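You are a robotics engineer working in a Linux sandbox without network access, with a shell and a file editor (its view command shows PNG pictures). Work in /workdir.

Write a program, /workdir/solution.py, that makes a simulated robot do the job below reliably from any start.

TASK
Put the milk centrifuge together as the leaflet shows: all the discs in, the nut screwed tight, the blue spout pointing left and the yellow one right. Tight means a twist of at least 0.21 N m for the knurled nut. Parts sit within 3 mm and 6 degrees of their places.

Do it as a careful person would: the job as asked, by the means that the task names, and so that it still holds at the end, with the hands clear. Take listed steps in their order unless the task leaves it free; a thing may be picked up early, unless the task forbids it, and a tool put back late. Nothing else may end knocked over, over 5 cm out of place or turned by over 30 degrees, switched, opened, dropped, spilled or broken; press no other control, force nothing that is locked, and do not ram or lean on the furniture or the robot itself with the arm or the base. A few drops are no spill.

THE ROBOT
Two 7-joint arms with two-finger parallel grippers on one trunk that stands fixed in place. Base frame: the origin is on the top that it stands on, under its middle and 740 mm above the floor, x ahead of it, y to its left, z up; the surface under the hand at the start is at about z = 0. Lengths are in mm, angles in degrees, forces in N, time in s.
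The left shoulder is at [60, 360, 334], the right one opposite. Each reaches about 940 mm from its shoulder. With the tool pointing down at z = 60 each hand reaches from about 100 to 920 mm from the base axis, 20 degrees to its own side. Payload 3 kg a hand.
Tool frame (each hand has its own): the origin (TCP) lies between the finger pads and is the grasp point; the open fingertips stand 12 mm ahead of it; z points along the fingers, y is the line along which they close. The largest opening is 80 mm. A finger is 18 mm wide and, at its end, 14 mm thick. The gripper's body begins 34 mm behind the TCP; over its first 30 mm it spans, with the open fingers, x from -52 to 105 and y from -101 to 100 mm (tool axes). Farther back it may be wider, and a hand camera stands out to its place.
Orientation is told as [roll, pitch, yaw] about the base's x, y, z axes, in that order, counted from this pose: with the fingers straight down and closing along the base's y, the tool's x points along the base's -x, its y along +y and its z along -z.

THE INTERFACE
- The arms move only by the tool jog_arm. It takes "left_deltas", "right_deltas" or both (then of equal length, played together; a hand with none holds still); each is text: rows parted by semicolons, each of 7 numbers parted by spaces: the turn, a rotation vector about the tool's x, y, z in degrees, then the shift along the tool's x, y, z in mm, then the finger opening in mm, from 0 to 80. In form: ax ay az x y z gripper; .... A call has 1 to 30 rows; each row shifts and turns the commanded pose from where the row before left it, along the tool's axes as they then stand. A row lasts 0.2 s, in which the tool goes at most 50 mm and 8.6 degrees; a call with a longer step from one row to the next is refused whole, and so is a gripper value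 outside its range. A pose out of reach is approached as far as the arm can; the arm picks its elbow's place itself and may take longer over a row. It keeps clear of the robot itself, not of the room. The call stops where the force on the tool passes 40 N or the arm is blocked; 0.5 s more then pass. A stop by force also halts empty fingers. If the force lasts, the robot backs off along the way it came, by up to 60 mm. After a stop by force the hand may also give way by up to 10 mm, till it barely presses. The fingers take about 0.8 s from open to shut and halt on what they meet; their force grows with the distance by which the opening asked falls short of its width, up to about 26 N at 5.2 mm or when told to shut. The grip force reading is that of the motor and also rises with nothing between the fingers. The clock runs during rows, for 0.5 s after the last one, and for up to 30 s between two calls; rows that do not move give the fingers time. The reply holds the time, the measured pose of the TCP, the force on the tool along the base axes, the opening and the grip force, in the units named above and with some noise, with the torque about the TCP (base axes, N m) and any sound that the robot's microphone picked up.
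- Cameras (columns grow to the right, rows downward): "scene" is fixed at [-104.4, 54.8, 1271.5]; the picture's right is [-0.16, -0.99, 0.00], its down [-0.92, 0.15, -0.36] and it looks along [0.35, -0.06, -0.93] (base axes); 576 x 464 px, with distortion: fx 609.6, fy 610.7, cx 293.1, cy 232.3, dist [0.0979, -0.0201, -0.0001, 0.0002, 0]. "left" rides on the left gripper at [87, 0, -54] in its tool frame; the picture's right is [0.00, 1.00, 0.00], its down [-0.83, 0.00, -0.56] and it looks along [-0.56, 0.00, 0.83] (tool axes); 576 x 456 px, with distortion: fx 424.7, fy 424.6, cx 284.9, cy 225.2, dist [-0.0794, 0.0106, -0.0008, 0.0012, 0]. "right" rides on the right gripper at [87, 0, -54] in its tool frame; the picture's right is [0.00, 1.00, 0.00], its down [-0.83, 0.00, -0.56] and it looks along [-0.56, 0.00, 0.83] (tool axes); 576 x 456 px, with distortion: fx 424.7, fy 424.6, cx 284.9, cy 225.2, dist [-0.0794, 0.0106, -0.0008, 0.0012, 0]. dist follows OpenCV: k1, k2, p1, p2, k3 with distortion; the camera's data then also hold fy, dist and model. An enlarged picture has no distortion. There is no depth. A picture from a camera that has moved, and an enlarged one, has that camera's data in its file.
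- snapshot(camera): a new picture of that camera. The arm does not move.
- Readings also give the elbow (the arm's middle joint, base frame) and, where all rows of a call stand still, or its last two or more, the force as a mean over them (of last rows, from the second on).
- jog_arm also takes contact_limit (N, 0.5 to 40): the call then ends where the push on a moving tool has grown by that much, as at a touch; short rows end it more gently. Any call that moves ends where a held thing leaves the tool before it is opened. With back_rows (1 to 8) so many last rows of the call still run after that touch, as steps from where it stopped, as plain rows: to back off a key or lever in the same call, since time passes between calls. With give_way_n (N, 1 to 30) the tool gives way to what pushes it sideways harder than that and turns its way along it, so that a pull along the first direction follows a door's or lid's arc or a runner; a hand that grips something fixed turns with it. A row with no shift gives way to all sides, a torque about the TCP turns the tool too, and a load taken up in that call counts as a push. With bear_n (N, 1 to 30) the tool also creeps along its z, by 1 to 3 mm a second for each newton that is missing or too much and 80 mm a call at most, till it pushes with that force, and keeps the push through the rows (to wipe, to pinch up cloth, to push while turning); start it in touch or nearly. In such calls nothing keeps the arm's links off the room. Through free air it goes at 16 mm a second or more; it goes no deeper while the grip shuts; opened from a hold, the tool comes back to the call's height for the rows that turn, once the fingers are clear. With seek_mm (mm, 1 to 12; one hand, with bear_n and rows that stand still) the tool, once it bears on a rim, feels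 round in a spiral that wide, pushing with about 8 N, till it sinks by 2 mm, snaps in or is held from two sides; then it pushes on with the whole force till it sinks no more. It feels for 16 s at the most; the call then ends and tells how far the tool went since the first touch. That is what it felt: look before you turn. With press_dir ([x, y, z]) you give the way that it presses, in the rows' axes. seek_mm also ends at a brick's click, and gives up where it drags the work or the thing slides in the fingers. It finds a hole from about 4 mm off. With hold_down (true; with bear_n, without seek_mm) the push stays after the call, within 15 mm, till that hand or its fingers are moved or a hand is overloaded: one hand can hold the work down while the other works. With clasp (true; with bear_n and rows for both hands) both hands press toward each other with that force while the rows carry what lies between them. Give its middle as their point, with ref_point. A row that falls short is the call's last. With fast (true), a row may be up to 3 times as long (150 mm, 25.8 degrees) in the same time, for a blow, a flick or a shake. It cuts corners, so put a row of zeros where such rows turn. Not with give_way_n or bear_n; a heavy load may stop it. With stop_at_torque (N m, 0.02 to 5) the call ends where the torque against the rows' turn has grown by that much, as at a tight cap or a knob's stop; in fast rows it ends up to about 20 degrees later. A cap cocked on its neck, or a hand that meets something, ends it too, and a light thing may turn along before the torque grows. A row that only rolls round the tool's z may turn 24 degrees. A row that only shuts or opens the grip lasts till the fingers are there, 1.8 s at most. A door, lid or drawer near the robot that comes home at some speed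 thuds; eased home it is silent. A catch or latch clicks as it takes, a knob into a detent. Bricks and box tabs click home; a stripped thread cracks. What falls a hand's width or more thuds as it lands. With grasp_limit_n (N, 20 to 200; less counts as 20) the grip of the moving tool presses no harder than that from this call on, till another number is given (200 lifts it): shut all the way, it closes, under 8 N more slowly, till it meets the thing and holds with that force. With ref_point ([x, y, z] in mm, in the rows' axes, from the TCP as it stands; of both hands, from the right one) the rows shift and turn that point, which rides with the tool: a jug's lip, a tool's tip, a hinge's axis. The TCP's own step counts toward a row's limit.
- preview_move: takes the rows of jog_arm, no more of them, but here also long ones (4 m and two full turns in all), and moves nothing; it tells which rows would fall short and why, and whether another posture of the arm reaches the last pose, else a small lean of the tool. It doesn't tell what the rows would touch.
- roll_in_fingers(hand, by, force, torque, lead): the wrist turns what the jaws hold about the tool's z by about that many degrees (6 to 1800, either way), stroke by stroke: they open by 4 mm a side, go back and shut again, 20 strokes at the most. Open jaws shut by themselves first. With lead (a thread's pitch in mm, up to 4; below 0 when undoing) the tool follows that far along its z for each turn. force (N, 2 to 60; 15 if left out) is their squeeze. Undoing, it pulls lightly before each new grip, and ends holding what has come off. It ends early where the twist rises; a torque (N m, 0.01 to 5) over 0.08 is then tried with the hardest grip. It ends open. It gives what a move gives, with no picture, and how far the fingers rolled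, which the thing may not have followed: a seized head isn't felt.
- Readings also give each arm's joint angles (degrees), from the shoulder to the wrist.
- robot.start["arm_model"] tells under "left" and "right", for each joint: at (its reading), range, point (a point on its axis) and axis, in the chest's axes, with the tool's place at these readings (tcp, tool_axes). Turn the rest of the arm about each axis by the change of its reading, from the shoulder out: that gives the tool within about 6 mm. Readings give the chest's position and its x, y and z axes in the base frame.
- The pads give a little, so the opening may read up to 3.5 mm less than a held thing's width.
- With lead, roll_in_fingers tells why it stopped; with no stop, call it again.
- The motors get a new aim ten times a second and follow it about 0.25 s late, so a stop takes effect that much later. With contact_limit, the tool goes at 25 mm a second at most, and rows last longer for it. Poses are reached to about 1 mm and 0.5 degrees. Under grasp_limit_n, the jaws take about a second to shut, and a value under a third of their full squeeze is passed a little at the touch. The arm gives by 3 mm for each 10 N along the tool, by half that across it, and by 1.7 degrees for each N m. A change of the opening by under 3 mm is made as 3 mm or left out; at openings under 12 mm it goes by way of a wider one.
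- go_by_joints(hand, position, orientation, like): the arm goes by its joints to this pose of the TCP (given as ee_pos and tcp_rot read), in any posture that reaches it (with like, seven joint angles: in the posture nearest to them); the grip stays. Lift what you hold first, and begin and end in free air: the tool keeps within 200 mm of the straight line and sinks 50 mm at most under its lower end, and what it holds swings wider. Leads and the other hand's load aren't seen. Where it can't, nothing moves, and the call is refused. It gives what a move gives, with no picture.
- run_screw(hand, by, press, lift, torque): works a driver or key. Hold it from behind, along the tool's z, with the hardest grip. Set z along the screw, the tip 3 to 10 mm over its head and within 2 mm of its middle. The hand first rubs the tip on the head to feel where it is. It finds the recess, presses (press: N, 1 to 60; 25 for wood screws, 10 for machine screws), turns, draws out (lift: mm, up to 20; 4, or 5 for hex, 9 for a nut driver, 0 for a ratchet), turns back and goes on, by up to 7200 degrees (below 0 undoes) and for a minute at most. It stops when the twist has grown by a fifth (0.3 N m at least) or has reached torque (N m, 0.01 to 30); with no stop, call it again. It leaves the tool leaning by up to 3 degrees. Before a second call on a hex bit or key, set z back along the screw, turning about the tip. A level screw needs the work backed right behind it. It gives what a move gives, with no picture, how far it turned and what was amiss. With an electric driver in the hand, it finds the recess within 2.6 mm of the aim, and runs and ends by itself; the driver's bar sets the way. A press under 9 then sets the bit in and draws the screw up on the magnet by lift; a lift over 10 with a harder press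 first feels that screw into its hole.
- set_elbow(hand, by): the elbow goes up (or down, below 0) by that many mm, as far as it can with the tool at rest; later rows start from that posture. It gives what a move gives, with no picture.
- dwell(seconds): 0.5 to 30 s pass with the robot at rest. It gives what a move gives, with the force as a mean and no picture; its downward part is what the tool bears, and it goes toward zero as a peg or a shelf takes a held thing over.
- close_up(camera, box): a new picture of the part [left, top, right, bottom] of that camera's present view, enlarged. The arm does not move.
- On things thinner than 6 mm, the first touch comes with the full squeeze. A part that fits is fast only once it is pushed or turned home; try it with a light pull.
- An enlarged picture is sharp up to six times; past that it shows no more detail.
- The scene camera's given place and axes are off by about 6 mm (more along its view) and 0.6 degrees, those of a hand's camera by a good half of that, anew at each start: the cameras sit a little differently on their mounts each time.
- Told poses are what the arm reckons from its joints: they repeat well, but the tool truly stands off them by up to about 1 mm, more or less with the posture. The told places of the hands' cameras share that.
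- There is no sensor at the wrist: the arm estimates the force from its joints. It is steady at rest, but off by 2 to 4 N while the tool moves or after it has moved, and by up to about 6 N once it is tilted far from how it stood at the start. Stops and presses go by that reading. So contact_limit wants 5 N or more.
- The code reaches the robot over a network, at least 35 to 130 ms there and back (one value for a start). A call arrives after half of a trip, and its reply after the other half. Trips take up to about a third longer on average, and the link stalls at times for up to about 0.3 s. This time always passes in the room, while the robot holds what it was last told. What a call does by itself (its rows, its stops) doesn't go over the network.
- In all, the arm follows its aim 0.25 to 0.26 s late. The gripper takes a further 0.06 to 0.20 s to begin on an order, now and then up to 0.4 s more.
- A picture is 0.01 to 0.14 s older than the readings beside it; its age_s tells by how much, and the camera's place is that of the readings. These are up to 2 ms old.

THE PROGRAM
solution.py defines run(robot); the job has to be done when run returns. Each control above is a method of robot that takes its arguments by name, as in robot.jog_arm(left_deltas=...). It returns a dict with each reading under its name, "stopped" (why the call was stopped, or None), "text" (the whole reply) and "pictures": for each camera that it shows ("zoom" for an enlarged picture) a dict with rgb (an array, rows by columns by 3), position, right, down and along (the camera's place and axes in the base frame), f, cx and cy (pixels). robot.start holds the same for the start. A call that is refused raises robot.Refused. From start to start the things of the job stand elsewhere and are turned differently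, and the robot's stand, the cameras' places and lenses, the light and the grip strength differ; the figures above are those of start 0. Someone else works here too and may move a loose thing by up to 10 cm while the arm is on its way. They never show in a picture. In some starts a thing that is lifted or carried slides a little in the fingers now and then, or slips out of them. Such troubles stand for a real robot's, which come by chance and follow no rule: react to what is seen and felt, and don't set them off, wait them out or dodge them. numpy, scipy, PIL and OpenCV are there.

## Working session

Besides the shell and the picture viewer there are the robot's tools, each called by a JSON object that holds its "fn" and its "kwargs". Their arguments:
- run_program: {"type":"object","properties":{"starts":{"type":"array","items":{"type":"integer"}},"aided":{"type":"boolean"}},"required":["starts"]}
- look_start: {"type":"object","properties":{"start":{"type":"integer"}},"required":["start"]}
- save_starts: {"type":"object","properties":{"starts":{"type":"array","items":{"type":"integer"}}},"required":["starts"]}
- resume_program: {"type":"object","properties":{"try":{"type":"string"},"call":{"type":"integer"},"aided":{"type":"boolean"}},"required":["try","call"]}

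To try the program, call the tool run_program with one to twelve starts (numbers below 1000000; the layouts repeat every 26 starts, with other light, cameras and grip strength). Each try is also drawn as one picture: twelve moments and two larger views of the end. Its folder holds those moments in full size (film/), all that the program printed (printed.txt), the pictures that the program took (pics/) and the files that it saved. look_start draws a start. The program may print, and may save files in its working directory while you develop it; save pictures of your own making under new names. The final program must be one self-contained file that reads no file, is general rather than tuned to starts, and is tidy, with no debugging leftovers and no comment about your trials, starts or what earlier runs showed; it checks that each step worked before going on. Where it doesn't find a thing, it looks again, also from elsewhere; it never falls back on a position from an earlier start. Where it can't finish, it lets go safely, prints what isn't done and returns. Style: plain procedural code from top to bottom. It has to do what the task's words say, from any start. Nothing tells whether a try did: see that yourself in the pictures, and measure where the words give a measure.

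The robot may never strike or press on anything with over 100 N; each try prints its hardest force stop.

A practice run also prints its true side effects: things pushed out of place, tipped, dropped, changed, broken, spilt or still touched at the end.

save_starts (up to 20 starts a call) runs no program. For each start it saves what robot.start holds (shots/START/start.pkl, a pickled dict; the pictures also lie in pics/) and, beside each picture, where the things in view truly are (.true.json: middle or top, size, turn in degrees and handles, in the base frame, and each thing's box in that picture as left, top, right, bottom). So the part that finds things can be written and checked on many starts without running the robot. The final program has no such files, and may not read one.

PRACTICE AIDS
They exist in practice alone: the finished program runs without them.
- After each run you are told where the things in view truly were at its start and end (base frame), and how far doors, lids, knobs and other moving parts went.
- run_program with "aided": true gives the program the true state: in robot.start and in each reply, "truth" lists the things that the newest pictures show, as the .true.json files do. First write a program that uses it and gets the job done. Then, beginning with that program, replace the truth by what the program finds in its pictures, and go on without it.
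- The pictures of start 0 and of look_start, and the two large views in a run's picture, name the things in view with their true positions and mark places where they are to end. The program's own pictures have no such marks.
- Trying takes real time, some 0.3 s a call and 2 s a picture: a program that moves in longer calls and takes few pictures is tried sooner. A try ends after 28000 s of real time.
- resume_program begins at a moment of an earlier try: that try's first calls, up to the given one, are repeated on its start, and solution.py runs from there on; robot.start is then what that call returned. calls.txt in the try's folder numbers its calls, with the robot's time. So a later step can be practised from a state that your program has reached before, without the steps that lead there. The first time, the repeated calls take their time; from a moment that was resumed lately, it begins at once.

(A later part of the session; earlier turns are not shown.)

```bash
cd /workdir && cat src/d_vision.py src/e_survey.py
```

```text
# ---------------------------------------------------------------- seeing

def nudge(x):
    """The small motion of six numbers: a shift and a turn."""
    return pose(x[:3], spin(x[3:6]))


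def told_pose(picture):
    axes = np.column_stack([picture['right'], picture['down'], picture['along']])
    return pose(picture['position'], Rotation.from_matrix(axes).as_matrix())


def view_of(camera, picture):
    """A picture without distortion, with its edges and with the pixels that fingers leave free."""
    lens = np.array([[picture['f'], 0, picture['cx']], [0, picture.get('fy', picture['f']), picture['cy']],
                     [0, 0, 1]], float)
    rgb = np.asarray(picture['rgb'], np.float32)
    maps = cv2.initUndistortRectifyMap(lens, np.array(picture.get('dist', np.zeros(5)), float), None, lens,
                                       rgb.shape[1::-1], cv2.CV_32FC1)
    rgb = np.maximum(cv2.remap(rgb, *maps, cv2.INTER_CUBIC, borderMode=cv2.BORDER_REPLICATE), 0)
    soft = cv2.GaussianBlur(12 * np.sqrt(rgb + 8), (0, 0), 0.8)
    dx, dy = cv2.Sobel(soft, cv2.CV_32F, 1, 0, scale=1 / 8), cv2.Sobel(soft, cv2.CV_32F, 0, 1, scale=1 / 8)
    slopes = np.dstack([(dx * dx).sum(2), (dx * dy).sum(2), (dy * dy).sum(2)])
    grain = np.sqrt(np.percentile(slopes[..., 0] + slopes[..., 2], 35))
    free = np.pad(np.ones(np.array(rgb.shape[:2]) - 6, np.uint8), 3)
    # The camera's place is taken from the tool's reading, by which the hand is also moved.
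    T = pose(tool(camera)[:3, 3], (told_pose(picture) @ np.linalg.inv(now.mounts[camera]))[:3, :3])
    view = Record(camera=camera, rgb=rgb, lens=lens, tool=T, told=T @ now.mounts[camera], slopes=slopes,
                  faint=1.5 + 1.5 * grain, free=free)
    to_camera, half = np.linalg.inv(eye_of(view)) @ T, now.reading[camera + '_width'] / 2
    for side in (-1, 1):
        finger = [(x, side * (half + y), z) for x in (-11.5, 11.5)
                  for y, z in ((-1.5, 14), (16, 14), (17, -4), (27, -20), (-1.5, -20))]
        hull = cv2.convexHull(np.round(pixels(view, apply(to_camera, finger))).astype(np.int32))
        cv2.fillConvexPoly(free, hull, 0)
    return view


def eye_of(view):
    """The pose of the camera that took a view."""
    return view.told @ now.corrections[view.camera]


def pixels(view, points):
    """Where points that are given in the camera's frame show in its picture."""
    image = points @ view.lens.T
    return image[..., :2] / np.maximum(image[..., 2:], 1)


def sample(image, places):
    places = np.clip(places, -9, 9999).astype(np.float32)
    return cv2.remap(image, places.reshape(len(places), -1, 2), None, cv2.INTER_LINEAR).reshape(
        places.shape[:-1] + image.shape[2:])


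def edge_strength(view, slopes, nx, ny):
    """How surely (0 to 1) there is an edge that runs across the direction (nx, ny)."""
    across = slopes[..., 0] * nx * nx + 2 * slopes[..., 1] * nx * ny + slopes[..., 2] * ny * ny
    strength = np.sqrt(np.maximum(4 * across - 3 * (slopes[..., 0] + slopes[..., 2]), 0))
    return strength ** 2 / (strength + view.faint) / (strength + view.faint / 2)


def edges_near(view, places, normals, offsets):
    """The strongest edges along each normal: their offsets in pixels and their strengths."""
    track = places[:, None] + offsets[:, None] * normals[:, None]
    sure = edge_strength(view, sample(view.slopes, track), normals[:, :1], normals[:, 1:])
    rise = cv2.GaussianBlur((sure / (1.001 - sure)).astype(np.float32), (5, 1), 1)
    before, here, after = rise[:, :-2], rise[:, 1:-1], rise[:, 2:]
    peak = (here > before) & (here >= after) & (sample(view.free, track[:, 1:-1]) > 0)
    where = offsets[1:-1] + 0.25 * (after - before) / np.maximum(2 * here - before - after, 1e-6)
    weight = np.where(peak, here / (1 + here), 0)
    best = np.argsort(-weight, 1)[:, :8]
    return np.take_along_axis(np.where(peak, where, 0), best, 1), np.take_along_axis(weight, best, 1)


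def seen_edges(view, part, T, covers):
    """The edge points of a part (posed in the camera's frame) that show, with their normals."""
    eye = np.linalg.inv(T)[:3, 3]
    points, directions = outline(part, eye)
    for cover, C in covers:
        to_cover = np.linalg.inv(C) @ eye_of(view)
        seen = ~hidden(cover, apply(to_cover @ T, points), to_cover[:3, 3])
        points, directions = points[seen], directions[seen]
    if len(points) == 0:
        return points, points[:, :2]
    places = pixels(view, apply(T, points))
    along = unit(pixels(view, apply(T, points + 0.1 * directions)) - places)
    seen = sample(view.free, places) > 0
    return points[seen], along[seen, ::-1] * (1, -1)


def match(views, part, placing, spread, covers=()):
    """Lays a part's edges over those of the views.

    placing(x, view) is the part's pose in the view's camera frame for the unknowns x, which lie
    about as far from zero as spread says. Covers (part, pose) may hide it. Gives x and the share
    of the edges that the pictures bear out.
    """
    spread = np.array(spread, float)
    x, support = np.zeros(len(spread)), 0.0
    for share, blurs in ((1, (2.5, 1.5)), (0.25, (1.5, 1.0, 0.7)), (0.03, (0.7, 0.6))):
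        sights = []
        for view in views:
            points, normals = seen_edges(view, part, placing(x, view), covers)
            if len(points) > 10:
                places = [pixels(view, apply(placing(x + step, view), points))
                          for step in np.vstack([0 * x, np.diag(spread) / 50])]
                slope = ((np.array(places[1:]) - places[0]) * normals).sum(-1).T * 50
                sights.append((view, places[0], normals, slope))
        if not sights:
            return x, 0.0
        slope = np.vstack([sight[3] for sight in sights], dtype=np.float32)
        reach = int(min(2 * share * np.median(length(slope)), 60)) + 5
        offsets = np.arange(-reach, reach + 0.1, 0.5, dtype=np.float32)
        where, weight = map(np.vstack, zip(*(edges_near(*sight[:3], offsets) for sight in sights)))
        rows = np.arange(len(slope))
        tries = share * now.dice.normal(size=(1500 if share > 0.1 else 20, len(x)))
        tries[0] = 0
        for blur in blurs:
            pull, target = np.zeros((2, len(rows), len(offsets)), np.float32)
            for place, strength in zip(where.T[..., None], weight.T[..., None]):
                near = strength * np.exp(-0.5 * ((offsets - place) / blur) ** 2)
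                pull, target = np.maximum(near, pull), np.where(near > pull, place, target)
            pull[:, [0, -1]] = 0
            for _ in range(4):
                bins = np.clip(np.float32(2 * tries) @ slope.T + 2 * reach + 0.5, 0, len(offsets) - 1).astype(np.int16)
                supports = pull[rows, bins].mean(1)
                order = np.argsort(0.004 * length(tries + x / spread) ** 2 - supports)[:40]
                best, support, bins = tries[order[0]], supports[order[0]], bins[order]
                weighted = (150 / len(rows) * pull[rows, bins])[..., None] * slope
                tries = np.linalg.solve(
                    np.swapaxes(weighted, 1, 2) @ slope + np.eye(len(x)),
                    ((weighted * target[rows, bins][..., None]).sum(1) - x / spread)[..., None])[..., 0]
        x = x + best * spread
    return x, support


def locate(views, name, guess, spread, covers=(), axes=np.eye(3), pivot=np.zeros(3)):
    """A part's pose near the guess, and how well the views bear it out.

    The spread holds three shifts and three turns, along the axes and about the pivot, a point in
    the part's own frame.
    """
    free = np.flatnonzero(spread)
    frame = pose(apply(guess, pivot), axes)

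    def moved(x):
        return frame @ nudge(x @ np.eye(6)[free]) @ np.linalg.inv(frame) @ guess

    x, support = match(views, PARTS[name], lambda x, view: np.linalg.inv(eye_of(view)) @ moved(x),
                       np.array(spread)[free], covers)
    return moved(x), support


# ---------------------------------------------------------------- finding things on the table

# Colours relative to the table top, as logarithms: red to green, blue to green, brightness.
COLOURS = [('grey', 0, 0, -0.2), ('grey', 0.03, -0.05, 0.5), ('black', 0.02, 0.02, -0.85),
           ('red', 0.6, -0.22, -0.1), ('red', 1.1, -0.15, -0.3), ('gold', 0.26, -0.72, -0.2),
           ('wood', 0.25, -0.36, 0), ('blue', -0.33, 0.31, -0.1), ('green', -0.28, -0.24, -0.25)]
CELL, CHART_CORNER, CHART_SIZE = 2.0, np.array([40.0, -860.0]), (390, 860)


def table_colour(views):
    return np.median(np.vstack([view.rgb[::8, ::8].reshape(-1, 3) for view in views]), 0)


def colour_mask(view, colour):
    """255 where a view has that colour; what is narrow and darker than its surroundings counts as dark."""
    if not hasattr(view, 'colours'):
        c = np.log((cv2.blur(view.rgb, (2, 2)) + 4) / (now.table[view.camera] + 4))
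        c = np.dstack([c[..., 0] - c[..., 1], c[..., 2] - c[..., 1], c.mean(2)])
        distances = [length((c - np.float32(known[1:])) * np.float32((1, 1, 0.35))) for known in COLOURS]
        view.colours = np.argmin(distances, 0).astype(np.uint8)
        around = cv2.morphologyEx(c[..., 2], cv2.MORPH_CLOSE, np.ones((35, 35)))
        view.dark = (c[..., 2] < np.minimum(around - 0.16, 0)) & (length(c[..., :2]) < 0.3)
    if colour == 'dark':
        return view.dark * np.uint8(255)
    return np.array([255 * (known[0] == colour) for known in COLOURS], np.uint8)[view.colours]


def edge_mask(view, direction):
    """How surely (0 to 255) an edge of about that direction in the picture lies at or next to each pixel."""
    if not hasattr(view, 'edges'):
        view.edges = [cv2.dilate(np.uint8(255 * edge_strength(view, view.slopes, -dy, dx)), np.ones((3, 3)))
                      for dx, dy, _ in heading(np.arange(0, 180, 15))]
    return view.edges[round(np.degrees(np.arctan2(direction[1], direction[0])) / 15) % 12]


def chart(views, points, mask):
    """For each place on the table: the mean of mask(view, index) at the points, set out from there."""
    total = np.zeros(CHART_SIZE[::-1] + (2,), np.float32)
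    for view in views:
        eye = eye_of(view)
        rays = np.array([(u, v, 1) for u in (0, view.free.shape[1]) for v in (0, view.free.shape[0])])
        rays = rays @ np.linalg.inv(view.lens).T @ eye[:3, :3].T
        cells = (eye[:2, 3] + rays[:, :2] * eye[2, 3] / np.maximum(-rays[:, 2:], 0.2) - CHART_CORNER) / CELL
        low, high = np.clip([cells.min(0), cells.max(0)], 0, CHART_SIZE).astype(int)
        free = 255 * view.free
        for index, point in enumerate(points if np.all(high > low) else ()):
            origin = point + [*(CHART_CORNER + CELL * low), 0] - eye[:3, 3]
            warp = view.lens @ eye[:3, :3].T @ np.column_stack([CELL * X, CELL * Y, origin])
            total[low[1]:high[1], low[0]:high[0]] += cv2.warpPerspective(
                cv2.merge([mask(view, index) & free, free]), warp, tuple(map(int, high - low)),
                flags=cv2.WARP_INVERSE_MAP | cv2.INTER_LINEAR)
    return total[..., 0] / np.maximum(total[..., 1], 0.8 * 255 * len(points))


def colour_chart(views, colour, points):
    masks = {id(view): colour_mask(view, colour) for view in views}
    return chart(views, points, lambda view, _: masks[id(view)])


def colour_share(views, part, T, points):
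    """How much of the given points of a part has its colour."""
    right = seen = 0
    for view in views:
        places = pixels(view, apply(np.linalg.inv(eye_of(view)) @ T, points))
        right += (sample(colour_mask(view, part.colour), places) / 255 * sample(view.free, places)).sum()
        seen += sample(view.free, places).sum()
    return right / max(seen, 1)


def rests(name):
    """The poses in which a part rests on the table or on its peg, but for its place and its turn."""
    return [np.eye(4)] + [LYING] * (name == 'tap') + [pose(ON_PEG * Z)] * ('disc' in name)


def landings(name):
    """Further poses, in which it may lie on or against something after a fall."""
    if name == 'tap':
        return [pose(height * Z, turn(0, slope)) @ LYING for height, slope in ((0, 18), (23, -18), (22, 0))]
    return [pose(height * Z) for height in (12, 30)] + [
        pose((8 + PARTS[name].radius * tilt / 60) * Z, spin(tilt * heading(angle)))
        for tilt in (15, 30) for angle in range(0, 360, 45)]


def at_rest(name, T):
    return any(abs(T[2, 3] - rest[2, 3]) < 3 and length(T[2, :3] - rest[2, :3]) < 0.06 for rest in rests(name))


def proposals(views, name, poses):
    """Places for these poses at which the views show something like that part, best first."""
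    part, found = PARTS[name], []
    if name == 'tap':
        poses = [pose(0 * Z, turn(2, yaw)) @ T for T in poses for yaw in range(0, 360 if tilt_of(T) else 180, 12)]
    for T in poses:
        points, directions = outline(part, apply(np.linalg.inv(T), (0.1, 0, 450)))
        chosen = np.abs(directions @ T[2, :3]) < 0.55
        if 'spout' in name:
            chosen &= length(points[:, :2]) < part.radius + 0.1
        chosen = now.dice.permutation(np.flatnonzero(chosen))[:45]
        points, directions = apply(T, points[chosen]), directions[chosen] @ T[:3, :3].T
        score = chart(views, points, lambda view, index: edge_mask(view, directions[index] @ view.told[:3, :3]))
        score *= np.minimum(colour_chart(views, part.colour, apply(T, part.patch)) + 0.3, 1)
        tops = np.argwhere((score == cv2.dilate(score, np.ones((9, 9)))) & (score > 0.15))
        found += [(score[j, i], pose([*(CHART_CORNER + CELL * np.array([i, j])), 0]) @ T) for j, i in tops]
    return [T for _, T in sorted(found, key=lambda item: -item[0])]


def showing(views, name, T):
    """The views that show a good share of the part."""
    part = PARTS[name]
    rim = np.vstack([part.radius * heading(np.arange(0, 360, 30)) + z * Z for z in (0, part.height)])
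    return [view for view in views
            if sample(view.free, pixels(view, apply(np.linalg.inv(eye_of(view)) @ T, rim))).mean() > 0.6]


def spout_yaw(views, name, T):
    """The way that a spout points, roughly, from its colour."""
    tube = PARTS[name].bars[0]
    top = apply(tube.pose, [(x, y, tube.half[2]) for x in (-10, 0, 10, 20) for y in (-8, 0, 8)])
    yaws = np.arange(0, 360, 3)
    shares = [colour_share(views, PARTS[name], T @ pose(0 * Z, turn(2, yaw)), top) for yaw in yaws]
    return yaws[np.argmax(sum(np.roll(shares, k) for k in range(-2, 3)))]


def examine(views, name, guess):
    """A thing of that name near the guess, with a score for how well the views bear it out."""
    views = showing(views, name, guess)
    part = PARTS[name]
    if 'spout' in name and views:
        guess = guess @ pose(0 * Z, turn(2, spout_yaw(views, name, guess)))
    spread = [2, 2, 0, 0, 0, 5 if part.bars else 0]
    if not at_rest(name, guess):
        spread[:5] = 3, 3, 6, 7, 7
    elif 'disc' in name and guess[2, 3] < ON_PEG - 5:
        spread[2:5] = 2.5, 7, 7
    T, support = locate(views, name, guess, spread, pivot=part.height / 2 * Z)
    share = max((colour_share([view], part, T, part.patch) for view in views), default=0)
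    doubts = sum(other.name == name and apart(other.pose, T) < 15 for other in now.mistaken)
    score = (support * min(share + 0.3, 1) - 0.08 * (not at_rest(name, guess))) * 0.75 ** doubts
    return Record(name=name, pose=T, support=support, score=score)


def overlaps(thing, others):
    middles = [apply(each.pose, PARTS[each.name].height / 2 * Z)[:2] for each in [thing, *others]]
    return any(length(middle - middles[0]) < 0.8 * max(PARTS[thing.name].radius, PARTS[other.name].radius, 25)
               for other, middle in zip(others, middles[1:]))


def find(views, names, known, stances):
    """As many of the named things as the views show apart from the known ones."""
    options = []
    for name, stance in product(dict.fromkeys(names), stances):
        tried = []
        for T in proposals(views, name, stance(name)):
            guess = Record(name=name, pose=T)
            if len(tried) < 2 * names.count(name) + 4 and not overlaps(guess, known) and could_be(guess) and all(
                    apart(T, other) > 8 or abs(T[2, 3] - other[2, 3]) > 5 for other in tried):
                tried.append(T)
                options.append(examine(views, name, T))
    found = []
    for thing in sorted(options, key=lambda thing: -thing.score):
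        wanted = names.count(thing.name) > sum(other.name == thing.name for other in found)
        if wanted and thing.score > 0.22 and not overlaps(thing, found) and could_be(thing):
            found.append(thing)
    return found


def in_the_open(T):
    """Whether a place lies on the free part of the table."""
    x, y, _ = apply(np.linalg.inv(now.leaflet), T[:3, 3])
    return (x < 0 or abs(y) > 210) and x < 200 and abs(y) < 635 and apart(T, now.machine) > 65


def could_be(thing):
    """Whether there is room for a thing where it seems to be."""
    if thing.name == 'tap':
        rod = apply(thing.pose, np.arange(4, 80, 10)[:, None] * Z)
        if room_gap(rod, np.full(len(rod), 4), np.vstack([now.fixtures, ROBOT_POSTS - (0, 0, 12, 0)])) < 0:
            return False
    elif tilt_of(thing.pose) > 44:
        return False
    return in_the_open(thing.pose) and thing.pose[2, 3] > -5
```

```bash
cd /workdir && cat src/f_motion.py src/g_task.py src/z_dev.py
```

```text
# ---------------------------------------------------------------- moving

class Setback(Exception):
    """A step did not go as it should."""


def call(control, **arguments):
    reply = getattr(now.robot, control)(**arguments)
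    now.reading.update(reply)
    note_reply(control, arguments, reply)
    return reply


def joints(hand):
    return np.array(now.reading[hand + '_joint angles'], float)


def tool(hand):
    R = Rotation.from_euler('xyz', now.reading[hand + '_tcp_rot'], degrees=True).as_matrix()
    return pose(now.reading[hand + '_ee_pos'] + now.offsets[hand], R @ DOWN)


def width(hand):
    return now.reading[hand + '_width']


def look(hand):
    return view_of(hand, call('snapshot', camera=hand)['pictures'][hand])


def rows_to(hand, goal, step):
    """Rows that lead the tool straight to the goal."""
    start = tool(hand)
    shift, swing = goal[:3, 3] - start[:3, 3], spin_of(start[:3, :3].T @ goal[:3, :3])
    count = int(max(length(shift) / step, length(swing) / min(step, 7))) + 1
    return [[*swing / count, *shift / count @ start[:3, :3] @ spin(swing * k / count), now.opening[hand]]
            for k in range(count)]


def as_deltas(hand, rows):
    return {hand + '_deltas': ';'.join(' '.join('%.3f' % v for v in row) for row in rows)}


def play(hand, rows, **options):
    """Runs the rows; gives why they were stopped, or None."""
    for first in range(0, len(rows), 30):
        stopped = call('jog_arm', **as_deltas(hand, rows[first:first + 30]), **options)['stopped']
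        if stopped:
            return stopped
    return None


def still(hand, count):
    return [[0, 0, 0, 0, 0, 0, now.opening[hand]]] * count


def jog(hand, goal, step=30, **options):
    return play(hand, rows_to(hand, goal, step), **options)


def reaches(hand, goal):
    """Whether the tool can go straight there."""
    return 'short' not in now.robot.preview_move(**as_deltas(hand, rows_to(hand, goal, 30)))['text']


def settle(hand, goal, within=0.6):
    """Brings the tool to the goal as exactly as the arm can."""
    for attempt in range(7):
        stopped = jog(hand, goal, 20)
        allowed = within if attempt < 3 else 0.4 * attempt
        if apart(tool(hand), goal) < allowed and abs(tool(hand) - goal)[2, 3] < 1.5:
            return
        if stopped:
            break
    raise Setback('the %s hand does not get where it should' % hand)


def lower(hand, goal, gently):
    """Lowers the tool to the goal or until it touches, for the last few mm gently."""
    for _ in range(3):
        height = tool(hand)[2, 3]
        stopped = height > goal[2, 3] + gently + 1 and jog(hand, raised(goal, gently), 3, contact_limit=9)
        stopped = stopped or jog(hand, goal, 1, contact_limit=6)
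        note('   lower', (stopped or '')[:60], tool(hand)[2, 3] - goal[2, 3])
        if not stopped or tool(hand)[2, 3] < goal[2, 3] + gently + 1 or tool(hand)[2, 3] > height - 1:
            return


def set_fingers(hand, opening):
    now.opening[hand] = opening
    play(hand, still(hand, 3))


def posts_of(thing):
    """Upright posts (x, y, radius, top) that cover a thing."""
    part = PARTS[thing.name]
    corners = np.vstack([part.profile, (part.profile + np.roll(part.profile, 1, 0)) / 2])
    posts = [(0, 0, r, z) for r, z in corners
             if not np.any((corners[:, 0] >= r) & (corners[:, 1] >= z) & (corners.sum(1) > r + z))]
    posts += [(piece.pose[0, 3] + k * piece.half[0], 0, 1.3 * piece.half[1] + piece.coat,
               piece.corners[:, 2].max() + piece.coat) for piece in part.bars for k in (-0.8, -0.4, 0, 0.4, 0.8)]
    posts = np.array(posts, float)
    tops = apply(thing.pose, posts[:, [0, 1, 3]])
    return np.column_stack([tops[:, :2], posts[:, 2], tops[:, 2] + posts[:, 2] * length(thing.pose[:2, 2])])


def obstacles(without=()):
    things = [thing for thing in now.loose + now.stack if not any(thing is other for other in without)]
    return np.vstack([now.fixtures] + [posts_of(thing) for thing in things])


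def load_balls(name, grip):
    """Balls in the tool's frame round a part that is held with that pose."""
    part = PARTS[name]
    rims = [max(part.radius - 8, 0) * heading(np.arange(0, 360, 36)) + z * Z for z in (10, part.height - 6)]
    points = apply(grip, np.vstack(rims + [piece.corners for piece in part.bars]))
    return np.column_stack([points, np.full(len(points), 12)])


def riding(hand):
    """Balls round the fingers and what they hold."""
    if now.held and now.held.hand == hand:
        return np.vstack([finger_balls(width(hand)), load_balls(now.held.name, now.held.grip)])
    return finger_balls(width(hand))


def best_posture(hand, poses, posts, berth=0):
    """The easiest posture for the first pose from which the arm goes on to the others.

    Gives its ease and the joint angles; the other arm is taken to be at rest.
    """
    q = postures(hand, poses[0])
    ease = -0.06 * np.abs(q[:, [0, 2, 4]]).sum(1) - 0.01 * np.abs(q - joints(hand)).sum(1)
    worst, here = np.full(len(q), 99.0), q
    for T in poses:
        options = postures(hand, T)
        if len(options) == 0 or len(q) == 0:
            return -np.inf, None
        steps = length(here[:, None] - options)
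        here = options[steps.argmin(1)]
        gap = gaps(hand, here, np.zeros((0, 4)), posts, RESTING)
        room = np.maximum(3 * (gap[:, 1] - berth) + 3, 2 + (gap[:, 1] - berth) / 3)
        worst = np.minimum.reduce([worst, slack(here), gap[:, 0] - 2.5, room, 3 * gap[:, 2], 70 - steps.min(1)])
    ease = np.where(worst > 1, ease + 20 * np.log(np.clip(worst, 1, 20)), -np.inf)
    return ease.max(), q[ease.argmax()]


def swing(hand, q, splits=2):
    """One move by the joints; where the robot finds no way it is tried in halves."""
    T = tool_at(hand, q)
    angles = Rotation.from_matrix(T[:3, :3] @ DOWN).as_euler('xyz', degrees=True)
    try:
        reply = call('go_by_joints', hand=hand, position=T[:3, 3].tolist(), orientation=angles.tolist(),
                     like=q.tolist())
    except now.robot.Refused:
        note('refused', hand, joints(hand), q)
        if splits == 0:
            note(now.robot.preview_move(**as_deltas(hand, rows_to(hand, T, 30)))['text'])
            return np.abs(joints(hand) - q).max() < 25 and reaches(hand, T) and not jog(hand, T, 20)
        return swing(hand, (joints(hand) + q) / 2, splits - 1) and swing(hand, q, splits - 1)
    if reply['stopped']:
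        raise Setback('the %s arm was stopped on its way: %s' % (hand, reply['stopped']))
    return True


def travel(hand, q):
    """Takes the arm to that posture, clear of everything, with the other one out of the way."""
    if q is not RESTING:
        rest(OTHER[hand])
    for _ in range(3):
        route = way(hand, q, riding(hand), obstacles())
        if route and all(swing(hand, piece) for goal in route for piece in pieces(hand, joints(hand), goal)):
            return
    raise Setback('the %s arm finds no way' % hand)


def rest(hand):
    if np.abs(joints(hand) - RESTING).max() > 12:
        travel(hand, RESTING)


# ---------------------------------------------------------------- getting to know the place

def look_down(hand, place, height):
    """A view from straight above the place, or None if the hand cannot get there."""
    options = []
    for yaw in range(-180, 180, 30):
        R = pointing(yaw, 34)
        ease, q = best_posture(hand, [pose([*place, height] - R @ now.mounts[hand][:3, 3], R)], obstacles(), 25)
        options.append((ease - 0.15 * abs(yaw), q))
    for ease, q in sorted(options, key=lambda option: -option[0])[:2]:
        if ease > -20:
            with suppress(Setback):
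                travel(hand, q)
                return look(hand)
    return None


def find_machine():
    for hand, y in (('left', 0), ('right', -100), ('left', 200), ('right', -300)):
        view = look_down(hand, (320, y), 520)
        if view is not None:
            now.table[hand] = table_colour([view])
            for T in proposals([view], 'machine', rests('machine'))[:3]:
                T, support = locate([view], 'machine', T, (3, 3, 4, 0, 0, 0))
                if support > 0.2 and colour_share([view], PARTS['machine'], T, PARTS['machine'].patch) > 0.5:
                    return raised(T, -T[2, 3])
    raise Setback('the machine is not to be seen')


def look_round(hand, lift):
    """Views of the machine with the hand turned about over it."""
    facing = np.degrees(np.arctan2(*(now.machine[:3, 3] - MIRROR[hand] @ SHOULDER)[1::-1]))
    views = []
    for choices in ([(330, 0, 20), (300, 0, 25), (300, 30, 20), (300, -30, 20)],
                    [(235, yaw, 0) for yaw in (-105, -90, -70, -50)],
                    [(235, 0, 0)],
                    [(235, yaw, 0) for yaw in (105, 90, 70, 50)]):
        for height, yaw, pitch in choices:
            T = pose(now.machine[:3, 3] + (height + lift) * Z, pointing(facing + yaw, pitch))
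            ease, q = best_posture(hand, [T], obstacles())
            if ease > 5:
                travel(hand, q)
                views.append(look(hand))
                break
    return views


def calibrate(hand):
    """Finds how the hand's camera sits, and makes both arms agree on the machine's place."""
    views = look_round(hand, 0)
    sightings = [locate([view], 'machine', now.machine, (6, 6, 4, 0, 0, 0))[0][:3, 3] for view in views]
    middle = np.mean(sightings, 0) * (1, 1, 0)
    x, support = match(views, PARTS['machine'],
                       lambda x, view: np.linalg.inv(view.told @ nudge(x)) @ pose(middle + [x[6], x[7], 0]),
                       (3, 3, 3, 0.3, 0.3, 0.3, 2, 2))
    note('calibrated', hand, len(views), x, support, middle[:2] + x[6:])
    if len(views) < 3 or support < 0.25:
        raise Setback('the %s camera could not be calibrated' % hand)
    now.corrections[hand] = nudge(x)
    if hand == HANDS[0]:
        now.machine[:2, 3] = middle[:2] + x[6:]
    now.offsets[hand][:2] += now.machine[:2, 3] - middle[:2] - x[6:]
    return views


def machine_yaw(views):
    """The way that the machine is turned, from the bolts in its foot."""
    yaws = np.arange(-30, 30.1, 0.5)
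    bright = np.zeros(len(yaws))
    for view in views:
        bolts = now.machine[:3, 3] + 62 * heading(yaws[:, None] + (45, 135, 225, 315)) + 12 * Z
        places = pixels(view, apply(np.linalg.inv(eye_of(view)), bolts))
        red = cv2.GaussianBlur(view.rgb[..., 0] * view.free, (0, 0), 2)
        bright += sample(red, places).sum(1)
    return yaws[bright.argmax()]


def box(T, low, high):
    """The six planes (normal, distance) round a box."""
    normals = np.vstack([T[:3, :3].T, -T[:3, :3].T])
    return np.column_stack([normals, np.concatenate([high, -np.array(low)]) + normals @ T[:3, 3]])


def wooden_things(views):
    """The solids and posts of the peg board and of the block."""
    wood = (colour_chart(views, 'wood', np.array([10 * Z])) > 0.5).astype(np.uint8)
    wood = cv2.morphologyEx(wood, cv2.MORPH_OPEN, np.ones((3, 3)))
    solids, posts = [], []
    for contour in cv2.findContours(wood, cv2.RETR_EXTERNAL, cv2.CHAIN_APPROX_NONE)[0]:
        middle, size, yaw = cv2.minAreaRect(contour)
        T, half = pose([*(CHART_CORNER + CELL * np.array(middle)), 0], turn(2, yaw)), CELL * np.array(size) / 2
        if half.min() > 18 and in_the_open(T):
            note('wood', T[:2, 3], 2 * half, yaw)
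            solids.append(box(T, [*-half, -50], [*half, 10]))
            counts = np.maximum(np.round(half / 41), 1)
            posts += [(*apply(T, (x, y, 0))[:2], 17, 36) for x in 82 * (np.arange(counts[0]) - counts[0] / 2 + 0.5)
                      for y in 82 * (np.arange(counts[1]) - counts[1] / 2 + 0.5)]
    return solids, posts


def survey():
    """Calibrates the cameras, and finds the machine, the parts and all that is in the way."""
    walls = [np.array([[-1.0, 0, 0, -835]]), np.array([[0.0, 1, 0, -600]])]
    now.solids = walls + [box(np.eye(4), (560, -600, 0), (860, 600, 290))]
    now.fixtures = np.array([(310, y, 90, 170) for y in (-200, -100, 0, 100)], float)
    for hand in HANDS:
        jog(hand, raised(tool(hand), np.clip(450 - tool(hand)[2, 3], 0, 150)))
    now.machine = find_machine()
    x, y, _ = now.machine[:3, 3]
    walls[1][0, 3] = y - 700
    now.fixtures = np.array([(x, y, 70, 85), (x, y, 10, 160)])
    views, near_views = [], []
    for hand, side in zip(HANDS, (1, -1)):
        near_views += calibrate(hand)
        own = [look_down(hand, (ahead, y + side * aside), 520)
               for ahead, aside in ((290, 150), (560, 150), (560, 430), (290, 430))]
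        own = [view for view in own if view is not None]
        now.table[hand] = table_colour(own or near_views[-3:])
        views += own
    now.machine[:3, :3] = turn(2, machine_yaw(near_views))
    now.leaflet, support = locate(views, 'leaflet', pose([x + 292, y - 8, 0]), (15, 15, 0, 0, 0, 1.5))
    note('machine yaw', yaw_of(now.machine), 'leaflet', now.leaflet[:2, 3], support)
    face = PARTS['leaflet'].bars[0].pose
    tent = np.vstack([box(now.leaflet, (-3, -213, 0), (200, 213, 272)),
                      box(now.leaflet @ face, (-200, -300, -300), (200, 300, 3))[2]])
    solids, pegs = wooden_things(views)
    now.solids = walls + [tent] + solids
    body = [(0, 0, 70, 12), (0, 0, 54, 72), (-48, -18, 17, 55), (-48, 0, 17, 55), (-48, 18, 17, 55)]
    cord = [(60 + 15 * k, 0, 9, top) for k, top in enumerate((32, 30, 24, 14, 10, 10, 10))]
    now.fixtures = np.array([(*apply(now.machine, (a, b, 0))[:2], r, top) for a, b, r, top in body + cord] + pegs)
    now.stack = [Record(name='machine', pose=now.machine)]
    now.loose = find(views, ORDER, [], [rests])
    note('found', [(thing.name, *thing.pose[:3, 3].round().tolist(), round(float(thing.score), 2)) for thing in now.loose])


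# ---------------------------------------------------------------- development only
import pickle, time, os, traceback
np.set_printoptions(precision=1, suppress=True, linewidth=200)
LOG, SAID, VIEWS = [], [], []
NOTES = open('notes.txt', 'w')
CALLS = [0]
T0 = time.time()


def note(*items):
    if not items or items[0] is None: return
    words = ['%d|%.0f|%.0f' % (CALLS[0], now.reading['time'], time.time() - T0), *['%.2f' % v if isinstance(v, (float, np.floating)) else v for v in items]]
    print(*words, file=NOTES, flush=True)
    if items[0] in ('WRONG', 'SOUND') and len(SAID) < 8:
        SAID.append(1)
        print(*words)


SEEN_KEYS = set()


def note_reply(control, arguments, reply):
    if reply['stopped'] and ('contact_limit' not in arguments or 'passed' in reply['stopped']): note('STOPPED', control, reply['stopped'][:110])
    for line in reply['text'].split('\n'):
        key = line.split(':')[0]
        if key not in now.robot.start and not key.startswith('stopped') and 'stops so far' not in key and control != 'snapshot' and not key.startswith(('left', 'right')): note('SOUND', line[:150])


def remember(view, name, T):
    LOG.append(dict(call=view.call, camera=view.camera, told=view.told, name=name, pose=T, tool=view.tool, eye=eye_of(view), width=width(view.camera),
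                    held=now.held and now.held.name, stack=[(t.name, t.pose) for t in now.stack]))


class Counted:
    def __init__(self, robot):
        self.robot, self.start, self.Refused = robot, robot.start, robot.Refused

    def __getattr__(self, name):
        def counted(**kw):
            reply = getattr(self.robot, name)(**kw)
            CALLS[0] += 1
            return reply
        return counted


plain_look = look


def look(hand):
    view = plain_look(hand)
    view.call = CALLS[0]
    VIEWS.append(dict(call=view.call, camera=hand, width=width(hand), joints=joints(hand), place=view.tool[:3, 3]))
    return view


STATES = {}


def checkpoint():
    state = {k: v for k, v in vars(now).items() if k not in ('robot', 'options')}
    state['reading'] = {k: v for k, v in now.reading.items() if k != 'pictures'}
    STATES[CALLS[0]] = pickle.dumps(state)


plain_assemble, plain_run, plain_press = assemble, run, press_tap


def press_tap():
    checkpoint()
    note('===== press')
    plain_press()


def assemble(name):
    checkpoint()
    if len(now.stack) == 1: print('missing', missing())
    if len(now.stack) > STOP_AFTER:
        raise SystemExit
    note('=====', name)
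    plain_assemble(name)


def run(robot):
    try:
        if RESUME:
            vars(now).update(pickle.loads(RESUME[1]))
            CALLS[0] = RESUME[0]
            now.robot = Counted(robot)
            for name in ORDER[len(now.stack) - 1:]:
                if not persist(assemble, name): raise SystemExit
            persist(press_tap) and persist(centre_tower)
            for hand in HANDS:
                rest(hand)
        else:
            plain_run(Counted(robot))
    except SystemExit:
        pass
    except Exception:
        print(traceback.format_exc()[-400:])
        note(traceback.format_exc())
    pickle.dump(dict(log=LOG, states=STATES, views=VIEWS), open('log.pkl', 'wb'))
```

```bash
cd /workdir && cat src/h_pick.py
```

```text
# ---------------------------------------------------------------- keeping track of the loose parts

def missing():
    """The names of the parts whose whereabouts are not known."""
    names = list(ORDER)
    for thing in now.stack[1:] + now.loose + ([now.held] if now.held else []):
        names.remove(thing.name)
    return names


def forget(thing):
    now.loose = [other for other in now.loose if other is not thing]


def lose(thing, why):
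    """Notes that a thing is not where it was taken to be."""
    forget(thing)
    now.mistaken.append(thing)
    now.hints = [thing.pose[:2, 3]]
    raise Setback(why)


def search(hints):
    """Looks for the missing parts, first where the hints say and then all over the table."""
    y = now.machine[1, 3]
    around = [hint + 130 * heading(angle)[:2] for hint in hints for angle in (0, 90, 180, 270)]
    all_over = [(ahead, y + aside) for aside in (-480, -240, 0, 240, 480) for ahead in (250, 520)]
    for place in [*hints, *around, *all_over]:
        if not missing():
            return
        hand = 'left' if place[1] > 0 else 'right'
        view = look_down(hand, place, 430) or look_down(OTHER[hand], place, 430)
        if view:
            found = find([view], missing(), now.loose, [rests, landings])
            note('search', np.array(place), missing(), [(t.name, t.pose[:3, 3], round(tilt_of(t.pose)), round(float(t.score), 2)) for t in found])
            now.loose += found
    now.mistaken = []


def review(hand, thing):
    """Makes sure that a thing and its neighbours still are where they were; says whether they are."""
    view = look_down(hand, thing.pose[:2, 3], 430)
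    moved = []
    for other in now.loose if view else ():
        if apart(other.pose, thing.pose) < 170 + PARTS[other.name].radius and showing([view], other.name, other.pose):
            seen = examine([view], other.name, other.pose)
            note('   review', other.name, seen.support, apart(seen.pose, other.pose))
            if seen.support < 0.2 or apart(seen.pose, other.pose) > 6:
                note('moved?', other.name, other.pose[:3, 3], seen.pose[:3, 3], seen.support)
                moved.append(other)
    for other in moved:
        forget(other)
    if moved:
        search([other.pose[:2, 3] for other in moved])
    return not moved


def measure(view, thing, spread):
    """Measures a loose thing anew from close by."""
    part = PARTS[thing.name]
    swivel, rise, lean = 3 * bool(part.bars), 1, 1.5 * (thing.name != 'tap')
    if not at_rest(thing.name, thing.pose):
        rise, lean = 1.3 * spread, 1.5 * spread
    T, support = locate([view], thing.name, thing.pose, (spread, spread, rise, lean, lean, swivel),
                        pivot=part.height / 2 * Z)
    note('measured', thing.name, T[:3, 3], (T - thing.pose)[:3, 3], 'tilt', tilt_of(T), support)
    for height in (0, ON_PEG):
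        if abs(T[2, 3] - height) < 3 and tilt_of(T) < 3.5:
            level = pose([*T[:2, 3], height], turn(2, yaw_of(T)))
            T, support = locate([view], thing.name, level, (1, 1, 0.2, 0, 0, swivel))
            note('   level', T[:3, 3], support)
    remember(view, thing.name, T)
    if support < 0.22:
        lose(thing, 'the %s is not where it was' % thing.name)
    thing.pose = T


# ---------------------------------------------------------------- planning a grip

# The hand's pitch and its height over the grip, in the order in which they are tried.
APPROACHES = [(0, 65), (20, 65), (42, 65), (0, 25), (32, 45), (-8, 45)]


def seat_of(name):
    """Where the next part of that name belongs."""
    height = HANDLING[name].seat + 3.5 * sum(thing.name == name == 'disc' for thing in now.stack)
    yaw = yaw_of(now.machine) + (-90 if name == 'yellow spout' else 90)
    return pose(now.machine[:3, 3] + height * Z, turn(2, yaw))


def lying(thing):
    return tilt_of(thing.pose) > 45


def clearance(thing):
    """How far above its grip the fingers are clear of a thing."""
    tips = 15 if 'spout' in thing.name else HANDLING[thing.name].tips
    return 25 if lying(thing) else PARTS[thing.name].height + 5 - tips


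def grips(thing, pitch):
    """The ways to hold a thing with the hand at that pitch.

    Each gives the tool's pose in the thing's frame, the width between the pads, and whether the
    thing can be put into the machine with it.
    """
    name, how = thing.name, HANDLING[thing.name]
    tips = pose(-turn(1, pitch) @ (9 * np.sign(pitch), 0, -FINGER_AHEAD), pointing(0, pitch))
    if lying(thing):
        for x, z, yaws, span in ((0, 75, (90, -90), 44), (0, 55, (90, -90), 8), (0, 30, (90, -90), 8),
                                 (14, 75, (0, 180), 14), (-14, 75, (0, 180), 14)):
            for yaw in yaws:
                final = (span, yaw) == (44, -90) and pitch > 40
                yield pose((x, -6, z), turn(0, -90) @ turn(2, yaw)) @ tips, span, final
        return
    final = {'ring': pitch > 40, 'nut': pitch == 0, 'float': pitch == 0, 'blue spout': False}.get(name, True)
    for side in (1, -1) if how.out else (1,):
        for yaw in range(0, 360, 90 if name == 'tap' else 15):
            T = pose(0 * Z, turn(2, yaw)) @ pose((0, side * how.out, how.tips), turn(0, -side * how.lean)) @ tips
            if 'spout' not in name or abs(wrap(yaw + side * 90)) > 35:
                yield T, 44 if name == 'tap' and yaw % 180 else how.width, final
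    if 'spout' in name:
        yield pose((84 - 0.3 * pitch, 0, 27), pointing(0, pitch)), 21, pitch > 35 or name == 'yellow spout'
        if pitch == 0:
            yield pose((84, 0, 27), pointing(180)), 21, True


def lowest(name, grip, seat):
    """The lowest height to which a held part's foot is taken; discs slide down the rest of the way."""
    if name == 'disc':
        return max(127 - np.linalg.inv(grip)[2, 3], seat[2, 3] - 2.5)
    return seat[2, 3] + {'ring': 1.5, 'nut': 6}.get(name, -2.5)


def placing(hand, name, grip):
    """The easiest way to bring a held part to its seat: the ease, the posture over it and the seat."""
    options, hover = [], max(posts_of(thing)[:, 3].max() for thing in now.stack) + 30
    for yaw in {'tap': (0, 180), 'blue spout': (0,), 'yellow spout': (0,)}.get(name, range(0, 360, 30)):
        seat = seat_of(name) @ pose(0 * Z, turn(2, yaw))
        heights = hover, lowest(name, grip, seat)
        poses = [raised(seat, height - seat[2, 3]) @ np.linalg.inv(grip) for height in heights]
        if name == 'nut':
            poses += [poses[1] @ pose(0 * Z, turn(2, roll)) for roll in np.linspace(0, STROKE, 6)[1:]]
        options.append((*best_posture(hand, poses, obstacles(now.stack)), seat))
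    return max(options, key=lambda option: option[0])


def finger_room(T, opening, posts):
    """The gap between the open fingers at T and what stands round them."""
    balls = finger_balls(opening)
    middles = apply(T, balls[:, :3])
    under = (middles[:, 2] - balls[:, 3]).min() + 3
    return min(room_gap(middles, balls[:, 3], posts), 10 * under if under < 0 else 99)


def pick_plans(thing, posts, final):
    """Ways to pick a thing up, best first; if final, only those with which it can be put in."""
    plans = []
    for pitch, hover in APPROACHES:
        hover, places = max(hover, clearance(thing) + 5), {}
        for index, (hold, span, fit) in enumerate(grips(thing, pitch)):
            T, grip, opening = thing.pose @ hold, np.linalg.inv(hold), span + HANDLING[thing.name].spare
            room = finger_room(T, opening, posts)
            for hand in HANDS if fit or not final else ():
                ease, q = best_posture(hand, [raised(T, hover), T], posts)
                kind = (hand, index if PARTS[thing.name].bars else round(grip[1, 3]))
                if ease > -np.inf and kind not in places:
                    places[kind] = placing(hand, thing.name, grip)[0] if final else 50
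                if ease > -np.inf and places[kind] > -np.inf:
                    ease += 0.5 * places[kind] + 3 * min(places[kind], 0)
                    ease += 2 * min(room, 8) + 10 * min(room, 0) - 0.4 * abs(pitch) - 200 * max(abs(T[2, 1]) - 0.15, 0)
                    plans.append(Record(thing=thing, hand=hand, grip=grip, span=span, opening=opening, posture=q,
                                        ease=ease, hover=hover))
                    note(setattr(plans[-1], 'room', room) or setattr(plans[-1], 'pitch', pitch))
        if ease_of(plans) > 50:
            break
    return sorted(plans, key=lambda plan: -plan.ease)


def ease_of(plans):
    return max([plan.ease for plan in plans], default=-np.inf)


# ---------------------------------------------------------------- picking up

def empty(hand):
    return width(hand) < 0.5


def in_tool(view, name, guess, spread, covers=()):
    """A held part's pose in the tool's frame, and how well the view bears it out.

    The spread is given level along the pads, across them and downward; it turns about the pads.
    """
    across = view.tool[:3, 1]
    along = unit(np.cross(Z, across))
    axes = np.column_stack([along, across, np.cross(along, across)])
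    T, support = locate([view], name, view.tool @ guess, spread, covers, axes, apply(np.linalg.inv(guess), PADS))
    return np.linalg.inv(view.tool) @ T, support


def check_grip(view, covers=()):
    """Follows how the held part has slid or tipped in the fingers since they shut on it."""
    held = now.held
    spread = (0.7, 0.7, 3, 1.5, 4, 2 * bool(PARTS[held.name].bars))
    _, support = in_tool(view, held.name, held.seen, (0.1, 0.1, 0.1, 0.1, 0.1, 0), covers)
    slid, better = in_tool(view, held.name, held.seen, spread, covers)
    if max(support, better) < 0.75 * held.support:
        slides = [pose(-slide * view.tool[2, :3]) for slide in (6, 12, 18)]
        tips = [pose(PADS, turn(1, tip)) @ pose(-PADS) for tip in (-24, -16, -8, 8, 16, 24)]
        fits = [in_tool(view, held.name, move @ held.seen, spread, covers) for move in slides + tips]
        far, best = max(fits, key=lambda fit: fit[1])
        if best > 1.2 * max(support, better) + 0.03:
            slid, better = far, best
    note('in hand', held.name, 'same', support, 'slid', better, (slid - held.seen)[:3, 3], spin_of((slid @ np.linalg.inv(held.seen))[:3, :3]), width(held.hand), 'of', held.support)
    remember(view, held.name, view.tool @ slid)
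    if empty(held.hand) or max(support, better) < min(0.17, 0.5 * held.support - 0.03):
        raise Setback('the %s has slipped' % held.name)
    if better > 1.15 * support + 0.02:
        held.grip, held.seen = slid @ np.linalg.inv(held.seen) @ held.grip, slid


def grasp(thing, hand, grip, span):
    """Lowers the open fingers round a thing and shuts them; says whether they hold it."""
    name, goal, opening = thing.name, thing.pose @ np.linalg.inv(grip), now.opening[hand]
    settle(hand, raised(goal, clearance(thing)))
    lower(hand, goal, 3)
    note('down', (tool(hand) - goal)[:3, 3], now.reading[hand + '_force'])
    if tool(hand)[2, 3] > goal[2, 3] + 5:
        raise Setback('the fingers do not get down to the %s' % name)
    set_fingers(hand, 0)
    note('shut', width(hand), now.reading[hand + '_grip_force'], now.reading[hand + '_force'])
    if empty(hand) or not span - 5 < width(hand) < span + 2.5:
        set_fingers(hand, opening)
        return False
    view, swivel = look(hand), 1.5 * bool(PARTS[name].bars)
    T, support = locate([view], name, thing.pose, (1, 1, 0.2, 0.2, 0.2, swivel), pivot=np.linalg.inv(grip)[:3, 3])
    grip = np.linalg.inv(view.tool) @ T
    seen, better = in_tool(view, name, grip, (1, 0.7, 1, 1, 1.5, swivel))
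    now.held = Record(name=name, hand=hand, span=span, home=T, seen=seen, support=better,
                      grip=seen if better > 1.4 * support else grip)
    note('gripped', grip[:3, 3], (T - thing.pose)[:3, 3], support, 'free', (seen - grip)[:3, 3], spin_of((seen @ np.linalg.inv(grip))[:3, :3]), better)
    remember(view, name, T)
    return True


def approach(plans):
    """Brings a hand over the thing that the plans are for; gives the plan that it follows."""
    thing = plans[0].thing
    if not review(plans[0].hand, thing):
        raise Setback('something has been moved')
    for plan in plans[now.retries % 2::2][:4] or plans:
        with suppress(Setback):
            note('plan', thing.name, plan.hand, plan.posture, 'pitch', plan.pitch, 'span', plan.span, plan.ease, plan.room)
            travel(plan.hand, plan.posture)
            if reaches(plan.hand, thing.pose @ np.linalg.inv(plan.grip)):
                return plan
    raise Setback('no hand gets to the %s' % thing.name)


def pick(plans):
    plan = approach(plans)
    thing, hand = plan.thing, plan.hand
    set_fingers(hand, plan.opening)
    measure(look(hand), thing, 3)
    jog(hand, raised(thing.pose @ np.linalg.inv(plan.grip), clearance(thing)))
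    measure(look(hand), thing, 1)
    if not grasp(thing, hand, plan.grip, plan.span):
        lose(thing, 'the fingers have missed the %s' % thing.name)
    forget(thing)
    if jog(hand, raised(tool(hand), 22), 4) or jog(hand, raised(tool(hand), plan.hover - 22), 15):
        raise Setback('the %s does not come up' % thing.name)
    check_grip(look(hand))


def release():
    """Opens the fingers a little and draws the hand up."""
    hand = now.held.hand
    set_fingers(hand, now.held.span + (5 if now.held.name == 'float' else 9))
    now.held = None
    jog(hand, raised(tool(hand), 25), 5)
    jog(hand, raised(tool(hand), 40))


def free_places(name, home):
    """Poses at which a part would have room on the table: near its home, then where both hands reach."""
    rest_pose = pose(0 * Z) if tilt_of(home) < 45 else pose(-40 * Y) @ LYING
    reach = max([PARTS[name].radius + 25] + [length(piece.corners).max() for piece in PARTS[name].bars])
    spots = np.array([(x, now.machine[1, 3] + y, 0) for x in range(240, 640, 20) for y in range(-560, 561, 20)])
    posts = np.vstack([obstacles(), ROBOT_POSTS + (0, 0, 50, 0), (*now.machine[:2, 3], 110, 300)])
    room = room_gap(spots[:, None] + 5 * Z, np.array([reach]), posts)
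    chosen = []
    for centre, count in ((home[:3, 3], 6), (450 * X, 11)):
        order = np.argsort(0.05 * length(spots - centre) - np.minimum(room, 50))
        for spot in spots[order][room[order] > 0]:
            if len(chosen) < count and all(length(spot - other) > 70 for other in chosen):
                chosen.append(spot)
    return [[pose(spot, turn(2, yaw)) @ rest_pose for yaw in range(0, 360, 30)] for spot in chosen]


def put_aside():
    """Sets the held part down on a free spot of the table, from where it is easily put in."""
    held, posts, options = now.held, obstacles(), []
    for poses in free_places(held.name, held.home):
        tools = [T @ np.linalg.inv(held.grip) for T in poses]
        ways = [(*best_posture(held.hand, [raised(T, 65), T], posts), T) for T in tools]
        for ease, q, T in sorted(ways, key=lambda option: -option[0])[:8 if PARTS[held.name].bars else 1]:
            if ease > 10:
                again = pick_plans(Record(name=held.name, pose=T @ held.grip), posts, True)
                options.append((min(ease + 30, ease_of(again)), q, T))
        if any(option[0] > 65 for option in options):
            break
    if not options:
        raise Setback('there is no room to put the %s down' % held.name)
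    ease, q, T = max(options, key=lambda option: option[0])
    home = T @ held.grip
    note('aside', held.name, home[:3, 3], yaw_of(home), ease)
    travel(held.hand, q)
    with suppress(Setback):
        check_grip(look(held.hand))
    T = home @ np.linalg.inv(held.grip)
    jog(held.hand, raised(T, 14))
    lower(held.hand, raised(T, -3), 7)
    if empty(held.hand):
        raise Setback('the %s has slipped' % held.name)
    home[:2, 3] = (tool(held.hand) @ held.grip)[:2, 3]
    now.loose.append(Record(name=held.name, pose=home))
    release()


def shift(thing):
    """Moves a thing to a better place on the table; says whether it could."""
    plans = pick_plans(thing, obstacles([thing]), False)
    if plans:
        pick(plans)
        put_aside()
    return bool(plans)


def covering(thing):
    """The loose things that lean on this one."""
    return [other for other in now.loose if other.pose[2, 3] > thing.pose[2, 3] + 1.5 and tilt_of(other.pose) > 3
            and not lying(other)
            and apart(thing.pose, other.pose) < PARTS[thing.name].radius + PARTS[other.name].radius - 1]


def make_room(name):
    """Moves aside what could hardly be reached once that part is on the machine."""
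    posts = np.vstack([obstacles(now.loose), posts_of(Record(name=name, pose=seat_of(name)))])
    for thing in list(now.loose):
        if thing.name != name and apart(thing.pose, now.machine) < 250 and any(thing is other for other in now.loose):
            later = ease_of(pick_plans(thing, posts, False))
            if later < 30 and ease_of(pick_plans(thing, obstacles([thing]), False)) > later + 20:
                note('make room', thing.name, later)
                shift(thing)


def fetch(name):
    """Picks up a part of that name, after moving away whatever hinders that."""
    for wished_ease in (35, 35, 0, -np.inf):
        if name in missing():
            search(now.hints)
        things = [thing for thing in now.loose if thing.name == name]
        if not things:
            raise Setback('the %s is not to be found' % name)
        things.sort(key=lambda thing: 99 * len(covering(thing)) - thing.pose[2, 3]
                    + 9 * now.retries * now.dice.random())
        thing, plans = things[0], []
        if covering(thing) and shift(covering(thing)[0]):
            continue
        for other in things:
            if ease_of(plans) < 50 and (other is thing or not covering(other)):
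                plans = max(plans, pick_plans(other, obstacles([other]), True), key=ease_of)
        thing = plans[0].thing if plans else thing
        if ease_of(plans) < wished_ease:
            if ease_of(pick_plans(thing, obstacles([thing]), False)) > ease_of(plans) + 35 and shift(thing):
                continue
            neighbours = sorted(now.loose, key=lambda other: apart(other.pose, thing.pose))[1:4]
            helpful = [other for other in neighbours if apart(other.pose, thing.pose) < 200
                       and ease_of(pick_plans(thing, obstacles([thing, other]), False)) > max(ease_of(plans) + 35, 0)]
            if helpful and shift(helpful[0]):
                continue
        if plans:
            return pick(plans)
    raise Setback('no hand gets to the %s' % name)
```

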